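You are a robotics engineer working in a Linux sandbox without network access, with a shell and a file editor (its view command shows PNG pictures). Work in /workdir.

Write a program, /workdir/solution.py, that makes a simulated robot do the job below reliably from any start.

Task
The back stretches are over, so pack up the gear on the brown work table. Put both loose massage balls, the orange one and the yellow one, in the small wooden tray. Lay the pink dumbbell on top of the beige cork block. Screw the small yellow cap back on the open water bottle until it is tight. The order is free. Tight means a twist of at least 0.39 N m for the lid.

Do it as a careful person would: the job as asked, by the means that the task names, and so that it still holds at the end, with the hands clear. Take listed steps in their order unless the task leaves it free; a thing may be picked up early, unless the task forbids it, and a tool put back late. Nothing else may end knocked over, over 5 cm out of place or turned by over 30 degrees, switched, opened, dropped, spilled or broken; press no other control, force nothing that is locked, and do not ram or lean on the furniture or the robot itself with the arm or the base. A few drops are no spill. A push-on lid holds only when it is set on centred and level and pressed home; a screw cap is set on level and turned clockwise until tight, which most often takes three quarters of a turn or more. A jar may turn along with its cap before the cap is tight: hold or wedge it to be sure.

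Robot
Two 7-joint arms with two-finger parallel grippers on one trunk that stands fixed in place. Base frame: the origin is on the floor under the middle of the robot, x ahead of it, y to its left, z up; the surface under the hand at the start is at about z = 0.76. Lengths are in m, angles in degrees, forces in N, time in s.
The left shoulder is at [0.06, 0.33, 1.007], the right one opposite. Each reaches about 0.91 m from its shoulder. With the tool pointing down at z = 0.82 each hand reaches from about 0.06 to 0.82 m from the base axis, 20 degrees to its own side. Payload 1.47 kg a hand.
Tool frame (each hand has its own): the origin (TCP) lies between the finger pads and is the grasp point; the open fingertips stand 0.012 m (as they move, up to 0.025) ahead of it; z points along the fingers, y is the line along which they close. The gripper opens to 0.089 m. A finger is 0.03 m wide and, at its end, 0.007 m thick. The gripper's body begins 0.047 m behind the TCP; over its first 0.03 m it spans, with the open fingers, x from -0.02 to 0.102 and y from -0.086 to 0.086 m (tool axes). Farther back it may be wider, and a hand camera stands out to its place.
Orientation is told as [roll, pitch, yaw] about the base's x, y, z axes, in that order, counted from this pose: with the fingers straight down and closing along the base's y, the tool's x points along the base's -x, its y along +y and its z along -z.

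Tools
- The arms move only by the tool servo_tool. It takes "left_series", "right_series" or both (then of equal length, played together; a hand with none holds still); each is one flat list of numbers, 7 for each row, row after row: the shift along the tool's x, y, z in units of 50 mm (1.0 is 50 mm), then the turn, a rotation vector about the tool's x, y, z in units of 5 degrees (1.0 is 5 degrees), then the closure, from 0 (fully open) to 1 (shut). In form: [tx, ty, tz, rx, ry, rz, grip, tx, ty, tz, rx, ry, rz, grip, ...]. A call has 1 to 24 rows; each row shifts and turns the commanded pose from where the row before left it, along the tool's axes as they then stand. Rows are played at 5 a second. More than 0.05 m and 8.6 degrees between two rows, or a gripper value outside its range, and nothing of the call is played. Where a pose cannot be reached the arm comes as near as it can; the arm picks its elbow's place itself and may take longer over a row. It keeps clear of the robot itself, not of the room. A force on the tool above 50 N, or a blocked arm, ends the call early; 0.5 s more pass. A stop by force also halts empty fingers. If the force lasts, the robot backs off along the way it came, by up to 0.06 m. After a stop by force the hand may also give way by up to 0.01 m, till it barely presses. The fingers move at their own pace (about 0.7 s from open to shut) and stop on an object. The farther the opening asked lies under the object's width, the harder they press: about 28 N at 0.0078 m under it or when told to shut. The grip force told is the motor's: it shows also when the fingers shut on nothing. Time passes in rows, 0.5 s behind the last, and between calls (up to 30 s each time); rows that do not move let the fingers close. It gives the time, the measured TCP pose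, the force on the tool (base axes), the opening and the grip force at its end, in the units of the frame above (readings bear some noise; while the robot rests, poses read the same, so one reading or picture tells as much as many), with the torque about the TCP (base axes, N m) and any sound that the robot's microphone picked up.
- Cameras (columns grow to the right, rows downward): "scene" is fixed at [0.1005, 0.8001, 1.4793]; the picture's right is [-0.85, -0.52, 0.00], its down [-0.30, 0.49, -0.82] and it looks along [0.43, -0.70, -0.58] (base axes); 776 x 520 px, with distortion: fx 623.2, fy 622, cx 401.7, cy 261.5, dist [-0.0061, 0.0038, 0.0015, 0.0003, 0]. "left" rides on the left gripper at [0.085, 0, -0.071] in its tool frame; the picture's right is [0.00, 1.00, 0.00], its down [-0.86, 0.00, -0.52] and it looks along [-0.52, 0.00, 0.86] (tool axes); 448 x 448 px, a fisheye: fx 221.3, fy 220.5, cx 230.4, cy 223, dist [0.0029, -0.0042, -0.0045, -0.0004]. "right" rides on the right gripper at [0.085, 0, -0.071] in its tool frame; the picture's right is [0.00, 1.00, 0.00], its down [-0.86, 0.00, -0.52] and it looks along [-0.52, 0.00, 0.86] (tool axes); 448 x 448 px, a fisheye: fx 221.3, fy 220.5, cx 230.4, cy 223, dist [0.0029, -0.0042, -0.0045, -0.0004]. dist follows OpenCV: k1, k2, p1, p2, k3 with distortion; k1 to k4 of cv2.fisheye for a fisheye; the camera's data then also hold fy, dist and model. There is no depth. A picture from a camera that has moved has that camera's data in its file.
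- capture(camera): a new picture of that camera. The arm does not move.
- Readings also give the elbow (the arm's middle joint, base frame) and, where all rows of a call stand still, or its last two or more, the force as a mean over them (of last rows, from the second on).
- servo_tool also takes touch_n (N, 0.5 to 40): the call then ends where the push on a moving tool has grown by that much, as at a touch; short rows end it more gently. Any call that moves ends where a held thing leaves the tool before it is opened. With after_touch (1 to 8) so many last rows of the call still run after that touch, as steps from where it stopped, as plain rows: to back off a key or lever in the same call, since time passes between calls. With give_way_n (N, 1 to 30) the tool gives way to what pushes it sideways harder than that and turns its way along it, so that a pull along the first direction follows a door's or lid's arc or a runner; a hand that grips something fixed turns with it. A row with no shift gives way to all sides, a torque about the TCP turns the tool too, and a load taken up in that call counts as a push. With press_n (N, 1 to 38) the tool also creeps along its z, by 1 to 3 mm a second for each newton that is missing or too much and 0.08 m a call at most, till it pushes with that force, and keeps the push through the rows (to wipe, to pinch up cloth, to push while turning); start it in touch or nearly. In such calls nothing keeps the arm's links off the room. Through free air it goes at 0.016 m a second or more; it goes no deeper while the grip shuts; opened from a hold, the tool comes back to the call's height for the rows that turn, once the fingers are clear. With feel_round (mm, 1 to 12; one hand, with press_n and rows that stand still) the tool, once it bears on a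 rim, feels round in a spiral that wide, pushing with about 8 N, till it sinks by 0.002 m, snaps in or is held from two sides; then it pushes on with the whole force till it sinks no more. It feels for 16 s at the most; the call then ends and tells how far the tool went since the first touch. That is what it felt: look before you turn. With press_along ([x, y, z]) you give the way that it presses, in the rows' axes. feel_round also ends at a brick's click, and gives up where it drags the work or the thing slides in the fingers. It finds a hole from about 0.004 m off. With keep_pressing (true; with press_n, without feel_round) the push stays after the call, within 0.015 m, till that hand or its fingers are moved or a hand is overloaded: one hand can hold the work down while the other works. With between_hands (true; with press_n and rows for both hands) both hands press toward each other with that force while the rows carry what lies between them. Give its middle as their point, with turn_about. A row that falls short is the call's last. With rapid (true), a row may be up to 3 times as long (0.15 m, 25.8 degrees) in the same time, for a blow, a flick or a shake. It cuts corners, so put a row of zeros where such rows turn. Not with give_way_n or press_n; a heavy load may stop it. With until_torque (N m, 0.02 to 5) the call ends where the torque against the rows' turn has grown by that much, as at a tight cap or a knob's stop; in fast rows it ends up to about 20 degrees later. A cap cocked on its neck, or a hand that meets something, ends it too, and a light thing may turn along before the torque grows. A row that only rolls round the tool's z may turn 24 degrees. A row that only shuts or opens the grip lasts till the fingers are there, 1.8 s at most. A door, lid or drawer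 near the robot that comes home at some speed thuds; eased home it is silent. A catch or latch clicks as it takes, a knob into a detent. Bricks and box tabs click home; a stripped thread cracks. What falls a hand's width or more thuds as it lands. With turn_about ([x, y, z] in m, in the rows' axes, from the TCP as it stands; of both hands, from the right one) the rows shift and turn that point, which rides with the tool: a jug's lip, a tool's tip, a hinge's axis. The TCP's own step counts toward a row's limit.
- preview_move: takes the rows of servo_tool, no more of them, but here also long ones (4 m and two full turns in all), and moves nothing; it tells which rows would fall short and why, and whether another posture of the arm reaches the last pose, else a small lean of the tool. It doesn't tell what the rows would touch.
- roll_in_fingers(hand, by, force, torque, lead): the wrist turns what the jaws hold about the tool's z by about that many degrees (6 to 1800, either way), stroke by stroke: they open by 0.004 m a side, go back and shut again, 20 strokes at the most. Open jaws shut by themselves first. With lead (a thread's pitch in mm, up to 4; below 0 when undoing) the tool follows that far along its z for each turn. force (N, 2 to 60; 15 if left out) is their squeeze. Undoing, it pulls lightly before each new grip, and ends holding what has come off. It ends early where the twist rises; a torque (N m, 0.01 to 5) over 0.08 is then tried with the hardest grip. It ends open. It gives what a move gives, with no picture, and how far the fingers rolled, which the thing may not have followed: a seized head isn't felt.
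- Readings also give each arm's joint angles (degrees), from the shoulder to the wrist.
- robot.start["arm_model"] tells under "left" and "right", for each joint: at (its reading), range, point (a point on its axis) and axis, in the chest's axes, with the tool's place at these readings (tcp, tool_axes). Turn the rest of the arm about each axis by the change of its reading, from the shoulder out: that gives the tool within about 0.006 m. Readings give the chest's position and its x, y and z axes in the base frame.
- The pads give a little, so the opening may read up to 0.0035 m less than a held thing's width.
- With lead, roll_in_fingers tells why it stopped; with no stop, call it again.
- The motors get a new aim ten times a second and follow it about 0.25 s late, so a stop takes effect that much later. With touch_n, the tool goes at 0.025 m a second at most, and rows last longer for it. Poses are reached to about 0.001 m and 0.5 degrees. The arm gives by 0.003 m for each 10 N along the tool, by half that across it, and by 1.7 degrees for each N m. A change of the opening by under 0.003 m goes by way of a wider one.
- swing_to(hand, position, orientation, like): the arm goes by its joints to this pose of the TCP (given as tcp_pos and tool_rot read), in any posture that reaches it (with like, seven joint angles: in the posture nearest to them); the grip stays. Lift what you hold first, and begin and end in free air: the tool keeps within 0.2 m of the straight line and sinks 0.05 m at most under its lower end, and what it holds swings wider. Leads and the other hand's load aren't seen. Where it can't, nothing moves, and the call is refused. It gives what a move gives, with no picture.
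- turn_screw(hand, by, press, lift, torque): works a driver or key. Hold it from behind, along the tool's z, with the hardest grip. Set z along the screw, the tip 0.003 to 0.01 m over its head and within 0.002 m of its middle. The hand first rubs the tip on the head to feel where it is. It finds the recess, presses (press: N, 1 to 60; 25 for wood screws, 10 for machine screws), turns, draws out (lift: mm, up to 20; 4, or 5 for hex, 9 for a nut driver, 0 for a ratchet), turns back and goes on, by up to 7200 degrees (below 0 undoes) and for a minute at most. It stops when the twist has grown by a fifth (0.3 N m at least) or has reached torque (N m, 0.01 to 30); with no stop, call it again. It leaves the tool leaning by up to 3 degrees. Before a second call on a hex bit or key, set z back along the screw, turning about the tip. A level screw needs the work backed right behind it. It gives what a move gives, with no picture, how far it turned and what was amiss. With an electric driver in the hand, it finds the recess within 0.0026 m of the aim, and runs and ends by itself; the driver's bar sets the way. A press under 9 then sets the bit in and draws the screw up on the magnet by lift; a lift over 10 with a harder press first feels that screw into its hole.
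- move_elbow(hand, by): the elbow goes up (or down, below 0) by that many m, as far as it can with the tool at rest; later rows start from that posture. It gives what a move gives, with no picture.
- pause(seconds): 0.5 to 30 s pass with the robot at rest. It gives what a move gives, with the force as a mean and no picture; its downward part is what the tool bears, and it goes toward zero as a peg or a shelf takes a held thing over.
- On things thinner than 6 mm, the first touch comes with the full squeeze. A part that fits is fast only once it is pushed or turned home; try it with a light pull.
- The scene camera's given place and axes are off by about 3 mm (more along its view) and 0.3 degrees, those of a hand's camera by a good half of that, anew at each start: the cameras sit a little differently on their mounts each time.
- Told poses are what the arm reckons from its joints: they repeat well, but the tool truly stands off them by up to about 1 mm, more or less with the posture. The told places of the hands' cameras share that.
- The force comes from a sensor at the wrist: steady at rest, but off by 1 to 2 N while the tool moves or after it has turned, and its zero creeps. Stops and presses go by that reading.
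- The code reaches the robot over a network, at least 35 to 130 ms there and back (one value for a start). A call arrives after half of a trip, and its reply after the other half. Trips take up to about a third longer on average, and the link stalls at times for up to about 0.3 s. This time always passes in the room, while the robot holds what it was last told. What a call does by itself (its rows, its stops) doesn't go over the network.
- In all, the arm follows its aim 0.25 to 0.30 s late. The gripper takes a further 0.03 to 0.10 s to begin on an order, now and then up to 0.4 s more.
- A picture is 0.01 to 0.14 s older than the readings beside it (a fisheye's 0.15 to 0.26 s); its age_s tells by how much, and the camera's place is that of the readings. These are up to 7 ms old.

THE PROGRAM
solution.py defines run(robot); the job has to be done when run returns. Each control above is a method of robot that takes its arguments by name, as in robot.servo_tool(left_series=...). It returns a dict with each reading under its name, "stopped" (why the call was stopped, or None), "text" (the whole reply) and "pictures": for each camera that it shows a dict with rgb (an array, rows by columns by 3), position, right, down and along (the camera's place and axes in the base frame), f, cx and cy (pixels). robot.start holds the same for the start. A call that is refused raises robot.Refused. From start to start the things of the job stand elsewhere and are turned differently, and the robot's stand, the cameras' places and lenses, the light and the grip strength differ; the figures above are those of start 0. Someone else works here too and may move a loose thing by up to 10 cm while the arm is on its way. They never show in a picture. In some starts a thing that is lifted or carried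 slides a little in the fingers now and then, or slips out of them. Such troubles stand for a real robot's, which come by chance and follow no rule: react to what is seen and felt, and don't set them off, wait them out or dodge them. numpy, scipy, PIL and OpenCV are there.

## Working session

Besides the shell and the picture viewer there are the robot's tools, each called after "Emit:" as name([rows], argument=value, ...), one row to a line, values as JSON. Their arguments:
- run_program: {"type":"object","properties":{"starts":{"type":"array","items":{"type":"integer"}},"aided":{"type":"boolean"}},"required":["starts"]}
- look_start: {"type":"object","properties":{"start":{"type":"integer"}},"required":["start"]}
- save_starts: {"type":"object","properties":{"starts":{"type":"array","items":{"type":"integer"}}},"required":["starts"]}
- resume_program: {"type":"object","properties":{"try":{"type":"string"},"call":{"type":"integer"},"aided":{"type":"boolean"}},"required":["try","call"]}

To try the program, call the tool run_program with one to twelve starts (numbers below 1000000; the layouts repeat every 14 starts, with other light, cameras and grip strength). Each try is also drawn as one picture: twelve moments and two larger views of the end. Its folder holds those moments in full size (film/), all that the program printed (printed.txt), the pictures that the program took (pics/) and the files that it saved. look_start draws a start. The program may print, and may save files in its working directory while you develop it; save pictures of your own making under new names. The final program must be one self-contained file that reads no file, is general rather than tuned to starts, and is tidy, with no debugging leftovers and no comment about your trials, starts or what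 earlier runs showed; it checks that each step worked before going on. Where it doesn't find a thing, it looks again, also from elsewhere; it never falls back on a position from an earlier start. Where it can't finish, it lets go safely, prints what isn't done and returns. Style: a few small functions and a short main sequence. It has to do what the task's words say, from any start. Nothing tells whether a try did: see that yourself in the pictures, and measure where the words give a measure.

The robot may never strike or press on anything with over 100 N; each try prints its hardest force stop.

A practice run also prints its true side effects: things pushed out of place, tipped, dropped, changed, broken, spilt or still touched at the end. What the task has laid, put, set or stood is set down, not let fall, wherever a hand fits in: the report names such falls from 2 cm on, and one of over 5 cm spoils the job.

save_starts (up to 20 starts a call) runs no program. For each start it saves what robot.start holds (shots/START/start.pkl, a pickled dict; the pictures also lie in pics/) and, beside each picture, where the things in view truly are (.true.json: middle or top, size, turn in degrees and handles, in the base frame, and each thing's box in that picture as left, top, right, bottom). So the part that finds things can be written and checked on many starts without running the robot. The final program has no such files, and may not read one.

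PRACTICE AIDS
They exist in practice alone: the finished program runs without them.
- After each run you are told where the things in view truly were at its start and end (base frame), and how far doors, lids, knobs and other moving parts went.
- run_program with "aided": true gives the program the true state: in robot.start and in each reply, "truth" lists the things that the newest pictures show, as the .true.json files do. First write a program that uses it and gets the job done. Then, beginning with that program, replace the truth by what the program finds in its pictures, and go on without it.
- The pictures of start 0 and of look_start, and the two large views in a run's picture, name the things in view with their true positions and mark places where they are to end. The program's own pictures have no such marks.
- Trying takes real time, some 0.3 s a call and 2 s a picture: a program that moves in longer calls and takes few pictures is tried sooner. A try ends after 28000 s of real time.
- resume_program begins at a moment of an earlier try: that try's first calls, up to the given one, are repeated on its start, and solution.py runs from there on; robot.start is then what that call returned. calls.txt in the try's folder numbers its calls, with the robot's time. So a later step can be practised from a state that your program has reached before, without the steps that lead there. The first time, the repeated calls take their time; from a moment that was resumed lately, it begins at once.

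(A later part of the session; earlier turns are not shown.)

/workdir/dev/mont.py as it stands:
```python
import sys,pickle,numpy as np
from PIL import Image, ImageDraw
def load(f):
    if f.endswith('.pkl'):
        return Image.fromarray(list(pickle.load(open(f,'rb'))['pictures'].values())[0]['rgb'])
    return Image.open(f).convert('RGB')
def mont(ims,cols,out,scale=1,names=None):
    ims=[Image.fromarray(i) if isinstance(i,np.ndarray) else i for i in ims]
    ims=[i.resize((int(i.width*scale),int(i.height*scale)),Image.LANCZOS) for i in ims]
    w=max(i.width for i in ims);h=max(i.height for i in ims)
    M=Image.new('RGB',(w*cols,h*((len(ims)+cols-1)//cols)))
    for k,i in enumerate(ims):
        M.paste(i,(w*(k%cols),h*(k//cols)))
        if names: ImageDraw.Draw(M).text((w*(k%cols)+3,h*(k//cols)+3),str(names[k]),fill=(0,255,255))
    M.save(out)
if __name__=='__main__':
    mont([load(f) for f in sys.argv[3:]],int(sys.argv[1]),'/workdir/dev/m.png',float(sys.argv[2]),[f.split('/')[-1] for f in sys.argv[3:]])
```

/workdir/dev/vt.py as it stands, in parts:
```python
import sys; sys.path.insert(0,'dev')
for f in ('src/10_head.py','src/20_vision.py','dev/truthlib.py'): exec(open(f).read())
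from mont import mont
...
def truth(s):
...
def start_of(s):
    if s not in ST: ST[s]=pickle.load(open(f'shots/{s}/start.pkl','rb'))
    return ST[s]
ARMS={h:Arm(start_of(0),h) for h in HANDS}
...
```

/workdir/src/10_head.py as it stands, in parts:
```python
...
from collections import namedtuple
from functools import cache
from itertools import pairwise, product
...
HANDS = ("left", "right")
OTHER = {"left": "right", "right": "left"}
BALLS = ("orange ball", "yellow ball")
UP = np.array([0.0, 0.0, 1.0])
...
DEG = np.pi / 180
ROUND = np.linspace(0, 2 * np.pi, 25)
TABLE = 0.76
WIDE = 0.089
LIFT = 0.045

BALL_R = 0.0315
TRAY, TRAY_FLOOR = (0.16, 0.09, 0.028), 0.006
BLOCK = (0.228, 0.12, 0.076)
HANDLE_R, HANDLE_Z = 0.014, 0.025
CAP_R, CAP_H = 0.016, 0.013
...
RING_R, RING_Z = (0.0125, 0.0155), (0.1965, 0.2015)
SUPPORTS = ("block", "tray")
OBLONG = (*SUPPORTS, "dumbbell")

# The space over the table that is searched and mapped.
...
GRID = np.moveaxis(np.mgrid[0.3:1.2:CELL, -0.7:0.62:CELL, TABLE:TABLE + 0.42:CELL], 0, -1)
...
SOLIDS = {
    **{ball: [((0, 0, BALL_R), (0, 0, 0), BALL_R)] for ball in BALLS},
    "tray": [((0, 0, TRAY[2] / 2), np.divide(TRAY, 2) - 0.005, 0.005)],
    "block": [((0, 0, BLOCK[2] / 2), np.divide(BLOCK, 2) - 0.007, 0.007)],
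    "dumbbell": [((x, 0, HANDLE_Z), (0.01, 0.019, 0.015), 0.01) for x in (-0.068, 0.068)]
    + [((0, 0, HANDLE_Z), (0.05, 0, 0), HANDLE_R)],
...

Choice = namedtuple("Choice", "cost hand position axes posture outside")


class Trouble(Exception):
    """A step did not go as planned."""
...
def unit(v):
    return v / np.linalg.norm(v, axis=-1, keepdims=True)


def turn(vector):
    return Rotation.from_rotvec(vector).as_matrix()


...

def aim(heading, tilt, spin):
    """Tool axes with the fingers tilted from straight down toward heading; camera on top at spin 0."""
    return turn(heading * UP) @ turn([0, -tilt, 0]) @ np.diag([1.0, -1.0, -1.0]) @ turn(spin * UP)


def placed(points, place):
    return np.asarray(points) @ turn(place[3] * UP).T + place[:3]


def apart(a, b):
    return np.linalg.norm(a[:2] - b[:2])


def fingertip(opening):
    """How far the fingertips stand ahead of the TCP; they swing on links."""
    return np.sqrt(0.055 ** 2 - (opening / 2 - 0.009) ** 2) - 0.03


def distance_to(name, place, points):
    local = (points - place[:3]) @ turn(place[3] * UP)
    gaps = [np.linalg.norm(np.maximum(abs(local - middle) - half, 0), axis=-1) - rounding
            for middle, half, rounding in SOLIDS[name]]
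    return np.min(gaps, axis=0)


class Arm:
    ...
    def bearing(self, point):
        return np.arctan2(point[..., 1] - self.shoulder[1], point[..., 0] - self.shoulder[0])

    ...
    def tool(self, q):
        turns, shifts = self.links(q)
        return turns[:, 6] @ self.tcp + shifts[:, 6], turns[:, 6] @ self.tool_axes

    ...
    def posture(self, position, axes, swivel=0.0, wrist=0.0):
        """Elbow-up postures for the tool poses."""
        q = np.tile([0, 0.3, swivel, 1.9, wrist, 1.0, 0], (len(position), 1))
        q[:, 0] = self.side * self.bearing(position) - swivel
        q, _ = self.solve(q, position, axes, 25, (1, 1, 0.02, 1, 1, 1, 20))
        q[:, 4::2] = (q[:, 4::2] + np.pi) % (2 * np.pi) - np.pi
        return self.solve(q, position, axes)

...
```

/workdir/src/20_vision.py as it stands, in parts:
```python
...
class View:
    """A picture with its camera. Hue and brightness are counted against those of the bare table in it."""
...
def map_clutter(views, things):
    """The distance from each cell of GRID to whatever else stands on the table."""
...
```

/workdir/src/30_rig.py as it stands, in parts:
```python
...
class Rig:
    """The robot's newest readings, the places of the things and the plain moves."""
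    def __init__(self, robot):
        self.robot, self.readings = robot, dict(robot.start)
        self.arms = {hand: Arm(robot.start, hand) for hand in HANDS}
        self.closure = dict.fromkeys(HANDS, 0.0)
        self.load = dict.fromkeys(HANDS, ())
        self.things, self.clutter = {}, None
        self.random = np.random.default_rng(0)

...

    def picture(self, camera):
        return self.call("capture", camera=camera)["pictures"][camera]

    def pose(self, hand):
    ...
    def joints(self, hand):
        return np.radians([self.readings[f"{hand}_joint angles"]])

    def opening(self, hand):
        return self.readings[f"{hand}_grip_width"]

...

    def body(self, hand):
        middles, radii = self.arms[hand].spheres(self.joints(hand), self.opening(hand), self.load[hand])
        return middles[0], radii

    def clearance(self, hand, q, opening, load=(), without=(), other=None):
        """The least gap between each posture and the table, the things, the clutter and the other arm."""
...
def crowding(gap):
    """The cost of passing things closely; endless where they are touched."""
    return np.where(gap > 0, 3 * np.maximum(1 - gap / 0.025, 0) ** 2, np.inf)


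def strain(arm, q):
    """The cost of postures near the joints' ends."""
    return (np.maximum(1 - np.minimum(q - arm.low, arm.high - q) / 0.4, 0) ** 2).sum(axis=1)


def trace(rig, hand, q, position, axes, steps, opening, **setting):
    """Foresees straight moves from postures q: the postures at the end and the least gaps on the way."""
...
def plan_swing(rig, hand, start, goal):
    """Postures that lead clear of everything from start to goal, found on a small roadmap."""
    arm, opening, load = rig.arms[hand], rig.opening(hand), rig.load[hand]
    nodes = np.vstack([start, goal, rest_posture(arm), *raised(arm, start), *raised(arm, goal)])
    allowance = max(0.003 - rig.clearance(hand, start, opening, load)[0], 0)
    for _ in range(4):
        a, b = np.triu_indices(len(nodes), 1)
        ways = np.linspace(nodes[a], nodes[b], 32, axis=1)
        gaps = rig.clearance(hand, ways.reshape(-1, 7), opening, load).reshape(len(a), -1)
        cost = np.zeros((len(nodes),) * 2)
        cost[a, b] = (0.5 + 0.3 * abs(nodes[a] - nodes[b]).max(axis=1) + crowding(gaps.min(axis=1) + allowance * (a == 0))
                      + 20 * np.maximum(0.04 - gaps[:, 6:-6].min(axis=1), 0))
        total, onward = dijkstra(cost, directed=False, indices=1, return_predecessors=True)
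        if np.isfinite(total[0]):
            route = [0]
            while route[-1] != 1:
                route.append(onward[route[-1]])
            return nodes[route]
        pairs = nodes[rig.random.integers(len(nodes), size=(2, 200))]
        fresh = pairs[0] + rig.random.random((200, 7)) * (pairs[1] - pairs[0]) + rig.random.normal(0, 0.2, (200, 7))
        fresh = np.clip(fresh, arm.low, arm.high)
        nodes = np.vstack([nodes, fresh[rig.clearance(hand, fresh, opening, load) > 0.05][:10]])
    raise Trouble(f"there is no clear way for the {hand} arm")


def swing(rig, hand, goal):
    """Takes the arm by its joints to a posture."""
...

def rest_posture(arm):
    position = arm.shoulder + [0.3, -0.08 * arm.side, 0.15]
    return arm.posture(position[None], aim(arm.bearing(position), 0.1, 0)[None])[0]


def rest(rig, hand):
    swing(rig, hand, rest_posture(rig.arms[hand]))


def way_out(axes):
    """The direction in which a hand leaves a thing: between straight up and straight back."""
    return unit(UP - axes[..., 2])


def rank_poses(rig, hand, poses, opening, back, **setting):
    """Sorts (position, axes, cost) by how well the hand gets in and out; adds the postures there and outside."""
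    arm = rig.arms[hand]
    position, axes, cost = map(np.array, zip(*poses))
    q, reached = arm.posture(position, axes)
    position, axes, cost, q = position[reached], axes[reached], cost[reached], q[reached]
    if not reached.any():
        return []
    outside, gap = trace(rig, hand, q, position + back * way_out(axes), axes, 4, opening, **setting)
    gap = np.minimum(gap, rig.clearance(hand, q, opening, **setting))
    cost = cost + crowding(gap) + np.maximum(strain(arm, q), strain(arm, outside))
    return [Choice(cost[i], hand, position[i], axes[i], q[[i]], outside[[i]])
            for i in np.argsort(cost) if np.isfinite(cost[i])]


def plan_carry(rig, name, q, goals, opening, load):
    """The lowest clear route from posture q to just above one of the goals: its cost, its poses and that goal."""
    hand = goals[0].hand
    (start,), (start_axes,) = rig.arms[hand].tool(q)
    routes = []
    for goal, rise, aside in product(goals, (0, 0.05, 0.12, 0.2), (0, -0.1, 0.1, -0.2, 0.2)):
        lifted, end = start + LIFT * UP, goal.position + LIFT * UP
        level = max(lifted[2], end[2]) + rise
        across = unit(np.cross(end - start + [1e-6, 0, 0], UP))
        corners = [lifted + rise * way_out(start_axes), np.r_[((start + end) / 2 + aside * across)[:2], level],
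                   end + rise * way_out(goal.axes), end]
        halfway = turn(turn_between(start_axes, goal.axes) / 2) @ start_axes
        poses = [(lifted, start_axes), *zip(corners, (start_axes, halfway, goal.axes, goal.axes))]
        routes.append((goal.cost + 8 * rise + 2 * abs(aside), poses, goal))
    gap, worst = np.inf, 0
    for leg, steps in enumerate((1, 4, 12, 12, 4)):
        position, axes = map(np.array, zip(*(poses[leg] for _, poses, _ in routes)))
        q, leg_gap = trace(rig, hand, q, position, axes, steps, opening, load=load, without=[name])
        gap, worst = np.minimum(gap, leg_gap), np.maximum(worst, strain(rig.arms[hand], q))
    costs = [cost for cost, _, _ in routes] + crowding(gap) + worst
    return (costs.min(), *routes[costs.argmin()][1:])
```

View /workdir/dev/m.png

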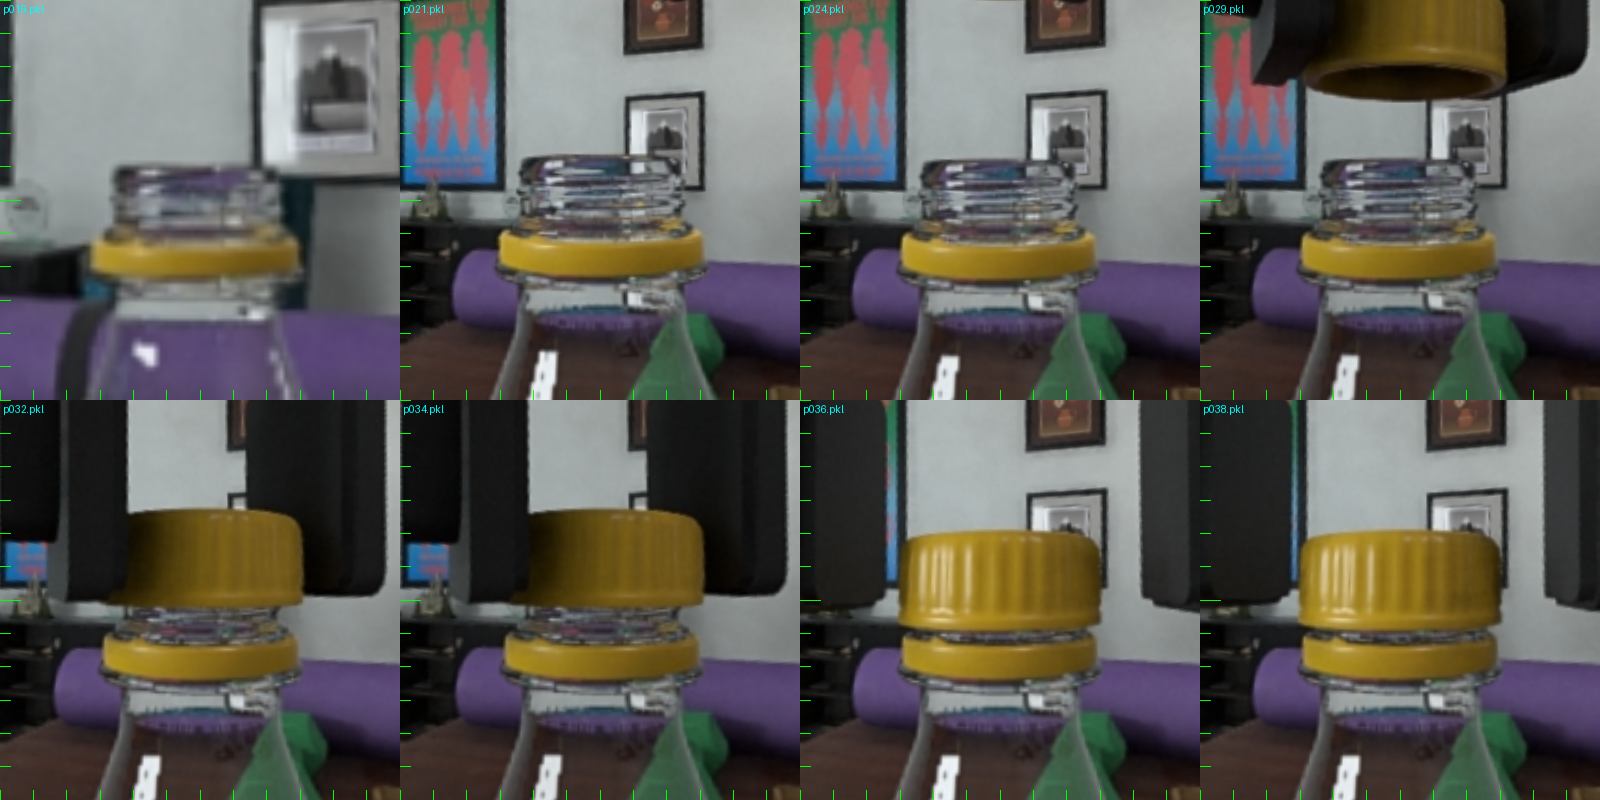

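```bash
cd /workdir; cp -r src src_v0; python3 - <<'E'
import re
p='src/10_head.py'; s=open(p).read()
s=s.replace('''def aim(heading, tilt, spin):
    """Tool axes with the fingers tilted from straight down toward heading; camera on top at spin 0."""
    return turn(heading * UP) @ turn([0, -tilt, 0]) @ np.diag([1.0, -1.0, -1.0]) @ turn(spin * UP)
''','''def aim(heading, tilt, lean=0.0):
    """Tool axes with the camera toward heading, the fingers tilted that way from straight down and leant aside."""
    return turn(heading * UP) @ turn([lean, 0, 0]) @ turn([0, -tilt, 0]) @ np.diag([1.0, -1.0, -1.0])


def heading_of(axes):
    return np.arctan2(axes[0, 1], -axes[1, 1])


def wrapped(angle):
    return (angle + np.pi) % (2 * np.pi) - np.pi
''')
s=s.replace('''def apart(a, b):''','''def within(points, place):
    return (points - place[:3]) @ turn(place[3] * UP)


def follow(position, axes, place, new_place):
    """Where a tool pose goes when it moves along with a thing."""
    return placed(within(position, place), new_place), turn((new_place[3] - place[3]) * UP) @ axes


def apart(a, b):''')
s=s.replace('''def distance_to(name, place, points):
    local = (points - place[:3]) @ turn(place[3] * UP)
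''','''def lowest(axes, opening):
    """How far the lowest corner of the fingers is under the TCP."""
    return abs(axes[2]) @ (0.015, opening / 2 + 0.007, fingertip(opening))


def distance_to(name, place, points):
    local = within(points, place)
''')
s=s.replace("q[:, 4::2] = (q[:, 4::2] + np.pi) % (2 * np.pi) - np.pi","q[:, 4::2] = wrapped(q[:, 4::2])")
s=s.replace("HANDLE_R, HANDLE_Z = 0.014, 0.025","HANDLE_R, HANDLE_Z = 0.0135, 0.025")
s=s.replace("(0.01, 0.019, 0.015), 0.01) for x in (-0.068, 0.068)","(0.004, 0.011, 0.009), 0.016) for x in (-0.068, 0.068)")
s=s.replace('''LIFT = 0.045
''','''LIFT = 0.045
HOVER = 0.07
TWIST = 0.5
''')
s=s.replace('''SUPPORTS = ("block", "tray")
OBLONG = (*SUPPORTS, "dumbbell")
''','''CAP_SEATED, CAP_HOME = 0.2067, 0.204
SUPPORTS = ("block", "tray")
OBLONG = (*SUPPORTS, "dumbbell")
BELONGS = {**dict.fromkeys(BALLS, "tray"), "cap": "bottle", "dumbbell": "block"}

# How well each thing has to match its outline to count as seen, in the order in which they are sought.
SEEN = {**dict.fromkeys(BALLS, 0.6), "dumbbell": 0.55, "cap": 0.5, "bottle": 0.3, "block": 0.62, "tray": 0.6}

# How each thing is held: its width, the opening round it, the height of its middle, and the angles (degrees) to try.
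Grip = namedtuple("Grip", "width opening height headings tilts leans")
GRIPS = {
    **dict.fromkeys(BALLS, Grip(2 * BALL_R, WIDE, BALL_R, range(0, 360, 15), (-15, 0, 15, 30, 42, 54), (-18, 0, 18))),
    "cap": Grip(2 * CAP_R, 0.052, CAP_H / 2, range(0, 360, 15), range(-24, 33, 8), (0,)),
    "dumbbell": Grip(2 * HANDLE_R, 0.055, HANDLE_Z, (0, 180), range(-24, 49, 12), range(-32, 33, 8)),
}

# Where the left hand looks from (x, y, z, heading, tilt), the right one mirrored; it rests at the first.
LOOKOUTS = [(0.42, 0.40, 1.16, -0.2, 0.45), (0.68, 0.22, 1.16, 0, 0.7), (0.48, 0.02, 1.15, -0.5, 0.4),
            (0.68, 0.48, 1.14, 0, 0.6)]
''')
s=s.replace('''Choice = namedtuple("Choice", "cost hand position axes posture outside")
''','''Choice = namedtuple("Choice", "cost hand position axes posture outside")
Hold = namedtuple("Hold", "name hand position axes place load")
''')
open(p,'w').write(s)

p='src/30_rig.py'; s=open(p).read()
s=s.replace('''        self.load = dict.fromkeys(HANDS, ())
        self.things, self.clutter = {}, None
''','''        self.things, self.clutter, self.hold = {}, None, None
        self.tray_drawn = self.cap_tight = False
''')
s=s.replace('''    def picture(self, camera):
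        return self.call("capture", camera=camera)["pictures"][camera]
''','''    def view(self, camera, mask_robot=True):
        """A new picture, taken once the arms have settled."""
        self.call("pause", seconds=0.5)
        spheres = [sphere for hand in HANDS for sphere in zip(*self.body(hand)) if mask_robot]
        return View(self.call("capture", camera=camera)["pictures"][camera], spheres)
''')
s=s.replace('''    def body(self, hand):
        middles, radii = self.arms[hand].spheres(self.joints(hand), self.opening(hand), self.load[hand])''','''    def load(self, hand):
        return self.hold.load if self.hold and self.hold.hand == hand else ()

    def body(self, hand):
        middles, radii = self.arms[hand].spheres(self.joints(hand), self.opening(hand), self.load(hand))''')
s=s.replace("rig.load[hand]","rig.load(hand)")
s=s.replace('''def rest_posture(arm):
    position = arm.shoulder + [0.3, -0.08 * arm.side, 0.15]
    return arm.posture(position[None], aim(arm.bearing(position), 0.1, 0)[None])[0]


def rest(rig, hand):
    swing(rig, hand, rest_posture(rig.arms[hand]))
''','''def lookout(arm, number=0):
    x, y, z, heading, tilt = LOOKOUTS[number]
    return arm.posture(np.array([[x, -arm.side * y, z]]), aim(-arm.side * heading, tilt)[None])[0]
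''')
s=s.replace("rest_posture(arm)","lookout(arm)")
s=s.replace('''def plan_carry(rig, name, q, goals, opening, load):''','''def plan_carry(rig, hold, q, goals):''')
s=s.replace('''    hand = goals[0].hand
    (start,), (start_axes,) = rig.arms[hand].tool(q)''','''    hand, opening = hold.hand, GRIPS[hold.name].width
    (start,), (start_axes,) = rig.arms[hand].tool(q)''')
s=s.replace("load=load, without=[name])","load=hold.load, without=[hold.name])")
open(p,'w').write(s)
E
cat > src/40_skills.py <<'E'


# ---------------------------------------------------------------- looking

def identify(rig, views):
    """The places of the things that the views show."""
    things = {}
    for name, enough in SEEN.items():
        if name == "bottle" and is_capped(things):
            things[name] = np.r_[things["cap"][:2], TABLE, 0]
        elif not (rig.hold and rig.hold.name == name):
            feet = [TABLE] + [TABLE + BLOCK[2]] * (name in BELONGS)
            feet += [TABLE + CAP_HOME] * (name == "cap" and is_capped(rig.things))
            place, match = find(name, views, things, feet)
            if match > enough:
                things[name] = place
    return things


def survey(rig):
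    """Looks over the table with the free hands, and again from elsewhere as long as a thing is missing."""
    views = [rig.view(rig.hold.hand)] if rig.hold else []
    for number in range(1, len(LOOKOUTS)):
        for hand, stop in product(HANDS, (number, 0)):
            if not rig.load(hand):
                with suppress(Trouble):
                    swing(rig, hand, lookout(rig.arms[hand], stop))
                views.append(rig.view(hand))
        views.append(rig.view("scene"))
        things = identify(rig, views)
        if len(things) + bool(rig.hold) == len(SEEN):
            break
    rig.things = things
    if not rig.hold:
        rig.clutter = map_clutter(views, things)


def confirm(rig, name, views):
    """Refines a thing's place from close by; it has to be about where it was expected."""
    expected = rig.things[name]
    place, match = fit(name, views, rig.things, expected)
    if match < SEEN[name] or apart(place, expected) > 0.015 or abs(place[3] - expected[3]) > 8 * DEG:
        raise Trouble(f"the {name} is not where it was")
    rig.things[name] = place
    return place


def is_capped(things):
    return "cap" in things and things["cap"][2] > TABLE + RING_Z[0]


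def is_done(rig, name):
    if name not in rig.things or BELONGS[name] not in rig.things:
        return False
    place, support = rig.things[name], rig.things[BELONGS[name]]
    if name == "cap":
        return rig.cap_tight and is_capped(rig.things)
    if name == "dumbbell":
        heads = within(placed([middle for middle, _, _ in SOLIDS[name]], place), support)
        return (heads[:, 2] > BLOCK[2]).all() and (abs(heads[:, :2]) < np.divide(BLOCK[:2], 2) - 0.015).all()
    return (abs(within(place[:3], support)[:2]) < np.divide(TRAY[:2], 2) - 0.015).all()


# ---------------------------------------------------------------- choosing grasps and places

def grasp_poses(arm, name, place, floor):
    """Tool poses with a thing between the pads and the fingers above a floor, each with a cost."""
    grip = GRIPS[name]
    for heading, tilt, lean in product(*map(np.radians, (grip.headings, grip.tilts, grip.leans))):
        axes = aim(place[3] + heading, tilt, lean)
        position = place[:3] + grip.height * UP - 0.005 * axes[:, 2]
        rise = max(floor + 0.002 + max(lowest(axes, grip.width), lowest(axes, grip.opening)) - position[2], 0)
        upward = UP - axes[2, 1] * axes[:, 1]
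        askew = wrapped(place[3] + heading - arm.bearing(place))
        yield position + rise * upward / upward[2], axes, abs(tilt) + abs(lean) + 60 * rise + 0.1 * askew ** 2


def tray_slots(rig, hand, name):
    """Places for a ball, with costs: the far end of the empty tray, else the room beside the first ball."""
    tray, end = rig.things["tray"], TRAY[0] / 2 - TRAY_WALL - BALL_R
    first = [within(rig.things[ball][:3], tray)[0] for ball in BALLS if ball != name and is_done(rig, ball)]
    near = np.sign(within(rig.arms[hand].shoulder, tray))
    if first:
        slots = [(-np.sign(first[0]) * min((end + 2 * BALL_R - abs(first[0])) / 2, end), 0)]
    else:
        slots = [(-near[0] * (end - 0.005), 0), (-near[0] * (end - 0.013), near[1] * 0.005)]
    return [(np.r_[placed([*slot, TRAY_FLOOR], tray), tray[3]], cost) for cost, slot in enumerate(slots)]


def proper_places(rig, hand, name):
    """Where a thing is to go, with costs. The cap faces the camera of the hand that will hold the bottle."""
    support = rig.things[BELONGS[name]]
    if name == "dumbbell":
        return [(support + [0, 0, BLOCK[2], (way + askew) * DEG], abs(askew) / 8)
                for way, askew in product((0, 180), (0, -12, 12))]
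    if name == "cap":
        return [(np.r_[support[:3] + CAP_SEATED * UP, heading_of(clasp.axes) + way], 0)
                for clasp in bottle_clasps(rig, OTHER[hand])[:1] for way in (0, np.pi)]
    return tray_slots(rig, hand, name)


def spare_places(rig, hand, name):
    """Roomy places on the table that both hands reach, with costs."""
    area = np.s_[15:40:3, 45:96:3, 2]
    points, gaps = GRID[area].reshape(-1, 3), [rig.clutter[area].ravel()]
    gaps += [distance_to(other, place, points) for other, place in rig.things.items() if other != name]
    return [(np.r_[points[i, :2], TABLE, rig.arms[hand].bearing(points[i]) + way], 0.2 * rank)
            for rank, i in enumerate(np.argsort(-np.min(gaps, axis=0))[:3]) for way in (0, np.pi)]


def bottle_clasps(rig, hand):
    """Ways to hold the bottle from the side, best first, that leave the other hand room to turn over it."""
    arm, other, bottle = rig.arms[hand], rig.arms[OTHER[hand]], rig.things["bottle"]
    turning, _ = other.posture(np.tile(bottle[:3] + (CAP_HOME + 0.025) * UP, (13, 1)),
                               np.array([aim(heading, 0) for heading in ROUND[::2]]))
    middles, radii = other.spheres(turning, GRIPS["cap"].opening)
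    setting = dict(without=["bottle", "cap"], other=(np.vstack(middles), np.tile(radii, len(turning))))
    poses = []
    for askew, tilt, height in product(np.radians(range(-75, 76, 15)), (80 * DEG, 88 * DEG), (0.1, 0.12)):
        axes = aim(arm.bearing(bottle) + arm.side * askew, tilt)
        poses.append((bottle[:3] + height * UP - 0.005 * axes[:, 2], axes, abs(askew - 25 * DEG) - 10 * height))
    clasps = [clasp for seed in product((-0.7, 0, 0.7), (-2.4, -1.4, 0, 1.4, 2.4))
              for clasp in rank_poses(rig, hand, poses, WIDE, seed, **setting)]
    return sorted(clasps, key=lambda clasp: clasp.cost + 0.05 * abs(clasp.outside - lookout(arm)).sum())


def hold_of(name, hand, position, axes, place):
    """What a hand holds that shuts on a thing in this pose; the round cap is counted as facing the hand's way."""
    load = [(*(placed(middle, place) - position) @ axes, rounding + np.linalg.norm(half[1:]))
            for middle, half, rounding in SOLIDS[name]]
    return Hold(name, hand, position, axes, np.r_[place[:3], heading_of(axes)] if name == "cap" else place, load)


def rank_goals(rig, hold, places):
    """The best tool poses that set the held thing on one of the places."""
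    arm, poses = rig.arms[hold.hand], []
    for place, cost in places:
        if hold.name in BALLS:
            rim = TABLE + TRAY[2] * (place[2] > TABLE)
            poses += [(*pose, cost + more) for *pose, more in grasp_poses(arm, hold.name, place, rim)]
        else:
            poses.append((*follow(hold.position, hold.axes, hold.place, place), cost))
    without = [hold.name, "tray"] + ["bottle"] * (hold.name == "cap") + ["block"] * (hold.name == "dumbbell")
    return rank_poses(rig, hold.hand, poses, GRIPS[hold.name].width + RELEASE, without=without)[:3]


def choose_grasp(rig, name, destination):
    """The best grasp, by either hand, from which the thing can also be carried to the destination."""
    place, grip = rig.things[name], GRIPS[name]
    best, best_cost = None, np.inf
    for hand in HANDS:
        poses = list(grasp_poses(rig.arms[hand], name, place, place[2]))
        grasps = rank_poses(rig, hand, poses, grip.opening, without=[name])
        places, goals = grasps and destination(rig, hand, name), None
        for grasp in grasps[:12]:
            hold = hold_of(name, hand, grasp.position, grasp.axes, place)
            if goals is None or name not in BALLS:
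                goals = rank_goals(rig, hold, places)
            if goals and grasp.cost + goals[0].cost < best_cost - 1:
                cost = grasp.cost + plan_carry(rig, hold, grasp.posture, goals)[0]
                if cost < best_cost:
                    best, best_cost = grasp, cost
    return best
E
python3 - <<'E'
p='/workdir/src/30_rig.py'; s=open(p).read()
a=s.index('def way_out'); b=s.index('def plan_carry')
s=s[:a]+'''def way_out(axes):
    """The way a hand leaves a thing: straight back if it is level, else between that and straight up."""
    return unit(UP * (axes[..., 2:, 2] < -0.3) - axes[..., 2])


def rank_poses(rig, hand, poses, opening, seed=(), **setting):
    """Sorts (position, axes, cost) by how well the hand gets in and out; adds the postures there and outside."""
    if not poses:
        return []
    arm = rig.arms[hand]
    position, axes, cost = map(np.array, zip(*poses))
    q, reached = arm.posture(position, axes, *seed)
    if not reached.any():
        return []
    position, axes, cost, q = position[reached], axes[reached], cost[reached], q[reached]
    outside, gap = trace(rig, hand, q, position + HOVER * way_out(axes), axes, 4, opening, **setting)
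    gap = np.minimum(gap, rig.clearance(hand, q, opening, **setting))
    cost = cost + crowding(gap) + np.maximum(strain(arm, q), strain(arm, outside))
    return [Choice(cost[i], hand, position[i], axes[i], q[[i]], outside[[i]])
            for i in np.argsort(cost) if np.isfinite(cost[i])]


'''+s[b:]
open(p,'w').write(s)
p='/workdir/src/10_head.py'; s=open(p).read()
s=s.replace("TRAY, TRAY_FLOOR = (0.16, 0.09, 0.028), 0.006","TRAY, TRAY_FLOOR, TRAY_WALL = (0.16, 0.09, 0.028), 0.006, 0.006")
s=s.replace("HOVER = 0.07\n","HOVER = 0.07\nRELEASE = 0.012\n").replace("from functools","from contextlib import suppress\nfrom functools")
open(p,'w').write(s)
E
cat > dev/dbg.py <<'E'
import pickle,sys,time as _time; _f=open("log.txt","w",buffering=1); _print=print
def log(*a): _f.write(" ".join(map(str,a))+"\n")
def print(*a): log('PRINT',*a); _print(*a)
np.set_printoptions(suppress=True,linewidth=200,precision=4)
_call=Rig.call; TRUTH={}; _R=[]
def call(self,control,**k):
    _R[:]=[self]
    try: o=_call(self,control,**k)
    except Trouble as t: log('REFUSED',control,k,t); raise
    self.n=getattr(self,'n',0)+1
    if control=='capture':
        TRUTH.update(truth_things(o.get('truth',[]),TRUTH))
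        pickle.dump({**self.readings,'things':dict(self.things),'loads':{h:self.load(h) for h in HANDS},'T':dict(TRUTH)},open(f'p{self.n:03d}.pkl','wb')); log(self.n,'capture',k['camera'])
    elif control!='pause':
        hand=k.get('hand') or ('left' if 'left_series' in k else 'right' if 'right_series' in k else None)
        log(self.n,control,hand,{a:b for a,b in k.items() if np.isscalar(b) and a!='hand'},len(k.get(f'{hand}_series',[]))//7,brief(o,hand))
    return o
Rig.call=call
def err(n,p):
    if n not in TRUTH: return ''
    d=p-TRUTH[n]; return f'err {np.round(d[:3]*1000,1)} {np.degrees((d[3]+np.pi/2)%np.pi-np.pi/2)*(n in OBLONG):.1f}'
_find=find
def find(name,*a,**k):
    global _q; _q=1; p,m=_find(name,*a,**k); _q=0; log('  FIND',name,p,round(float(m),2),err(name,p)); return p,m
_fit=fit; _q=0
def fit(name,*a,**k):
    p,m=_fit(name,*a,**k)
    if not _q: log('  FIT',name,p,round(float(m),2),err(name,p))
    return p,m
E
cat > dev/truthlib.py <<'E'
def truth_things(lst, old=None):
    out={}
    balls=[t for t in lst if t['name']=='massage ball']
    for t in lst:
        n={'wooden tray':'tray','cork block':'block','dumbbell':'dumbbell','water bottle':'bottle','lid':'cap'}.get(t['name'])
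        if n=='dumbbell' and max(t['size'])>.18: continue
        if n: out[n]=np.array([*t['centre'][:2],t['foot_top_z'][0],np.radians(t['yaw']+(90 if n=='dumbbell' else 0))])
    for n,t in zip(BALLS,balls):
        p=np.array([*t['centre'][:2],t['centre'][2]-BALL_R,0])
        if len(balls)==2: out[n]=p
        elif old and all(b in old for b in BALLS): out[min(BALLS,key=lambda b:apart(old[b],p))]=p
    return out
def brief(o,hand=None):
    drop=('chest','left_elbow','right_elbow','right joints','left joints','stops so')+((OTHER[hand],) if hand else ())
    return ' | '.join(x.replace(f'{hand}_','') for x in o['text'].split('\n') if not x.startswith(drop))
E
cat > dev/run2.py <<'E'
def run(robot):
    rig=Rig(robot); TRUTH.update(truth_things(robot.start.get('truth',[])))
    survey(rig); np.save('clutter.npy',rig.clutter.astype(np.float16))
    print(rig.readings['time'],[n for n in SEEN if n not in rig.things])
E
cat src/*.py dev/truthlib.py dev/dbg.py dev/run2.py > solution.py
cat > dev/off.py <<'E'
import sys,glob; sys.path.insert(0,'dev')
for f in sorted(glob.glob('src/*.py'))+['dev/truthlib.py']: exec(compile(open(f).read(),f,'exec'))
exec('from mont'+open('dev/vt.py').read().split("if __name__")[0].split('from mont')[1])
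class Fake:
    class Refused(Exception): pass
    def __init__(s,st): s.start=st
def rig_of(s):
    rig=Rig(Fake(start_of(s))); rig.things=truth(s)
    for h in HANDS: rig.readings[h+'_joint angles']=np.degrees(lookout(rig.arms[h])[0])
    return rig
def body(o): return [x for h in HANDS if h+'_joint angles' in o for m,r in [ARMS[h].spheres(np.radians([o[h+'_joint angles']]),o[h+'_grip_width'],o.get('loads',{}).get(h,()))] for x in zip(m[0],r)]
E
cat > dev/t.py <<'E'
exec(open('dev/off.py').read())
for h in HANDS:
    for k in range(4): q=lookout(ARMS[h],k); print(h,k,np.degrees(q),ARMS[h].tool(q)[0])
def desc(g): return g and (g.hand,round(g.cost,1),round(heading_of(g.axes)/DEG),round(np.degrees(np.arccos(-g.axes[2,2]))))
for s in range(14):
    rig=rig_of(s); print(s,{n[:3]:np.round(p[[0,1,3]],2).tolist() for n,p in rig.things.items()})
    for n in BELONGS:
        t=time.time(); g=choose_grasp(rig,n,proper_places); t=time.time()-t
        r=''
        if g:
            hold=hold_of(n,g.hand,g.position,g.axes,rig.things[n]); c,poses,goal=plan_carry(rig,hold,g.posture,rank_goals(rig,hold,proper_places(rig,g.hand,n))); r=(round(c,1),desc(goal),round(poses[2][0][2],2))
        print('   ',n,str((desc(g),r,round(t,1))).replace('np.float64',''))
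E
python3 dev/t.py
```

```text
left 0 [[-17.95 -38.27  -0.29 127.07  13.15  68.97 -32.  ]] [[0.42 0.4  1.16]]
left 1 [[ 11.86   2.24   0.04  99.75 -12.14  39.16  18.62]] [[0.68 0.22 1.16]]
left 2 [[ 37.77  -8.53   0.03 104.14  -4.02  61.81  10.34]] [[0.48 0.02 1.15]]
left 3 [[-16.03   7.23  -0.04  93.42  12.41  46.71 -21.96]] [[0.68 0.48 1.14]]
right 0 [[-17.88 -38.28  -0.29 127.07  13.11  68.96 -31.91]] [[ 0.42 -0.4   1.16]]
right 1 [[ 11.9    2.28   0.04  99.68 -12.18  39.19  18.68]] [[ 0.68 -0.22  1.16]]
right 2 [[ 37.81  -8.46   0.03 104.05  -4.05  61.82  10.39]] [[ 0.48 -0.02  1.15]]
right 3 [[-15.99   7.23  -0.04  93.41  12.37  46.71 -21.9 ]] [[ 0.68 -0.48  1.14]]
0 {'tra': [0.89, -0.03, -1.55], 'dum': [0.7, 0.26, 2.36], 'blo': [0.51, 0.33, 1.66], 'bot': [0.55, 0.09, -1.87], 'cap': [0.52, -0.17, -1.57], 'ora': [0.44, 0.13, 0.0], 'yel': [0.87, -0.22, 0.0]}
    orange ball (('right', (0.0), 30, 0), ((6.3), ('right', (4.6), 1, 56), (0.99)), 3.0)
    yellow ball (('right', (0.6), 0, 30), ((4.9), ('right', (4.6), 1, 56), (0.87)), 0.6)
    cap (('left', (0.9), -45, 0), ((0.3), ('left', (0.0), -110, 0), (1.04)), 5.5)
    dumbbell (('left', (0.0), -45, 0), ((0.0), ('left', (0.0), -85, 0), (0.91)), 0.4)
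1 {'tra': [0.82, -0.17, -1.05], 'dum': [0.81, 0.28, -0.07], 'blo': [0.51, 0.22, -0.79], 'bot': [0.41, -0.1, 0.61], 'cap': [0.52, -0.27, -1.57], 'ora': [0.54, -0.14, 0.0], 'yel': [0.44, -0.29, 0.0]}
    orange ball (('right', (0.0), 15, 0), ((1.3), ('right', (1.3), 15, 30), (0.86)), 1.1)
    yellow ball (('right', (0.0), 0, 0), ((1.3), ('right', (1.3), 15, 30), (0.86)), 0.9)
    cap (('right', (0.9), 0, 0), ((0.3), ('right', (0.0), -82, 0), (1.04)), 4.6)
    dumbbell (('left', (0.2), -4, 12), ((0.0), ('left', (0.0), -45, 12), (0.91)), 0.5)
2 {'tra': [0.83, -0.28, 3.04], 'dum': [0.52, 0.06, -0.33], 'blo': [0.62, 0.26, -0.51], 'bot': [0.4, -0.12, 1.59], 'cap': [0.52, -0.22, -1.57], 'ora': [0.73, -0.08, 0.0], 'yel': [0.53, -0.08, 0.0]}
    orange ball (('right', (0.3), 15, 15), ((1.3), ('right', (1.3), 9, 30), (0.86)), 1.0)
    yellow ball (('right', (0.0), 30, 0), ((1.3), ('right', (1.3), 9, 30), (0.86)), 0.9)
    cap (('left', (1.3), -105, 8), ((0.3), ('left', (0.0), -73, 8), (1.04)), 4.8)
    dumbbell (('left', (0.0), -19, 0), ((0.0), ('left', (0.0), -29, 0), (0.91)), 0.4)
3 {'tra': [0.77, -0.11, -2.39], 'dum': [0.83, 0.23, -0.79], 'blo': [0.42, 0.22, 1.54], 'bot': [0.6, 0.07, -1.69], 'ora': [0.4, -0.17, 0.0], 'yel': [0.66, -0.37, 0.0], 'cap': [0.52, -0.22, 0.0]}
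    orange ball (('right', (0.0), 30, 0), ((1.3), ('right', (1.3), 13, 30), (0.86)), 0.9)
    yellow ball (('right', (0.0), 0, 0), ((1.3), ('right', (1.3), 13, 30), (0.86)), 0.6)
    cap (('left', (1.2), -45, 8), ((0.3), ('left', (0.0), -113, 8), (1.04)), 5.6)
    dumbbell (('left', (0.6), -45, 24), ((0.1), ('left', (0.0), 88, 24), (0.91)), 0.5)
4 {'tra': [0.82, -0.15, -2.76], 'dum': [0.7, 0.26, 1.52], 'blo': [0.45, 0.24, 0.66], 'bot': [0.38, 0.02, -2.5], 'ora': [0.62, 0.0, 0.0], 'yel': [0.76, -0.33, 0.0], 'cap': [0.52, -0.22, -1.57]}
    orange ball (('right', (0.0), 30, 0), ((1.4), ('right', (1.3), 7, 30), (0.86)), 1.0)
    yellow ball (('right', (0.3), 0, 15), ((1.4), ('right', (1.3), 7, 30), (0.86)), 0.7)
    cap (('left', (1.2), -45, 8), ((0.3), ('left', (0.0), -72, 8), (1.04)), 5.1)
    dumbbell (('left', (0.2), -93, 0), ((0.0), ('left', (0.0), -142, 0), (0.91)), 0.5)
5 {'tra': [0.82, -0.15, -1.34], 'dum': [0.68, 0.18, 0.38], 'blo': [0.56, 0.39, -0.68], 'bot': [0.42, 0.03, 2.97], 'cap': [0.52, -0.17, -1.57], 'ora': [0.49, 0.16, 0.0], 'yel': [0.63, -0.07, 0.0]}
    orange ball (('right', (0.0), 45, 0), ((1.3), ('right', (1.3), 13, 30), (0.86)), 0.9)
    yellow ball (('right', (0.0), 30, 0), ((1.3), ('right', (1.3), 13, 30), (0.86)), 0.9)
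    cap (('left', (0.9), -45, 0), ((0.3), ('left', (0.0), -75, 0), (1.04)), 6.0)
    dumbbell (('left', (0.0), 22, 0), ((0.0), ('left', (0.0), -39, 0), (0.91)), 0.7)
6 {'tra': [0.69, -0.01, 2.84], 'dum': [0.82, 0.32, 2.51], 'blo': [0.49, 0.31, 2.23], 'bot': [0.4, -0.26, 2.81], 'cap': [0.52, -0.22, -1.57], 'ora': [0.5, 0.07, 0.0], 'yel': [0.56, -0.42, 0.0]}
    orange ball (('left', (0.0), -30, 0), ((0.9), ('left', (0.9), -32, 15), (0.86)), 1.0)
    yellow ball (('right', (0.0), -15, 0), ((0.9), ('right', (0.9), 28, 15), (0.86)), 0.6)
    cap (('right', (1.2), 15, 8), ((0.3), ('right', (0.0), 90, 8), (1.04)), 5.6)
    dumbbell (('left', (0.5), -36, 24), ((0.0), ('left', (0.0), -52, 24), (0.91)), 0.5)
7 {'tra': [0.74, -0.05, -0.37], 'dum': [0.69, 0.24, 1.99], 'blo': [0.46, 0.29, 2.27], 'bot': [0.53, 0.08, -3.04], 'cap': [0.52, -0.22, -1.57], 'ora': [0.43, -0.18, 0.0], 'yel': [0.79, -0.37, 0.0]}
    orange ball (('left', (0.0), -60, 0), ((1.6), ('left', (1.6), 9, 42), (0.86)), 1.3)
    yellow ball (('right', (0.3), 0, 15), ((0.9), ('right', (0.9), 24, 15), (0.86)), 0.8)
    cap (('left', (1.2), -45, 8), ((0.3), ('left', (0.0), -94, 8), (1.04)), 6.8)/workdir/dev/t.py:4: RuntimeWarning: invalid value encountered in arccos
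  def desc(g): return g and (g.hand,round(g.cost,1),round(heading_of(g.axes)/DEG),round(np.degrees(np.arccos(-g.axes[2,2]))))
Traceback (most recent call last):
  File "/workdir/dev/t.py", line 11, in <module>
    hold=hold_of(n,g.hand,g.position,g.axes,rig.things[n]); c,poses,goal=plan_carry(rig,hold,g.posture,rank_goals(rig,hold,proper_places(rig,g.hand,n))); r=(round(c,1),desc(goal),round(poses[2][0][2],2))
                                                                                                                                                                        ~~~~^^^^^^
  File "/workdir/dev/t.py", line 4, in desc
    def desc(g): return g and (g.hand,round(g.cost,1),round(heading_of(g.axes)/DEG),round(np.degrees(np.arccos(-g.axes[2,2]))))
                                                                                    ~~~~~^^^^^^^^^^^^^^^^^^^^^^^^^^^^^^^^^^^^^
ValueError: cannot convert float NaN to integer
```

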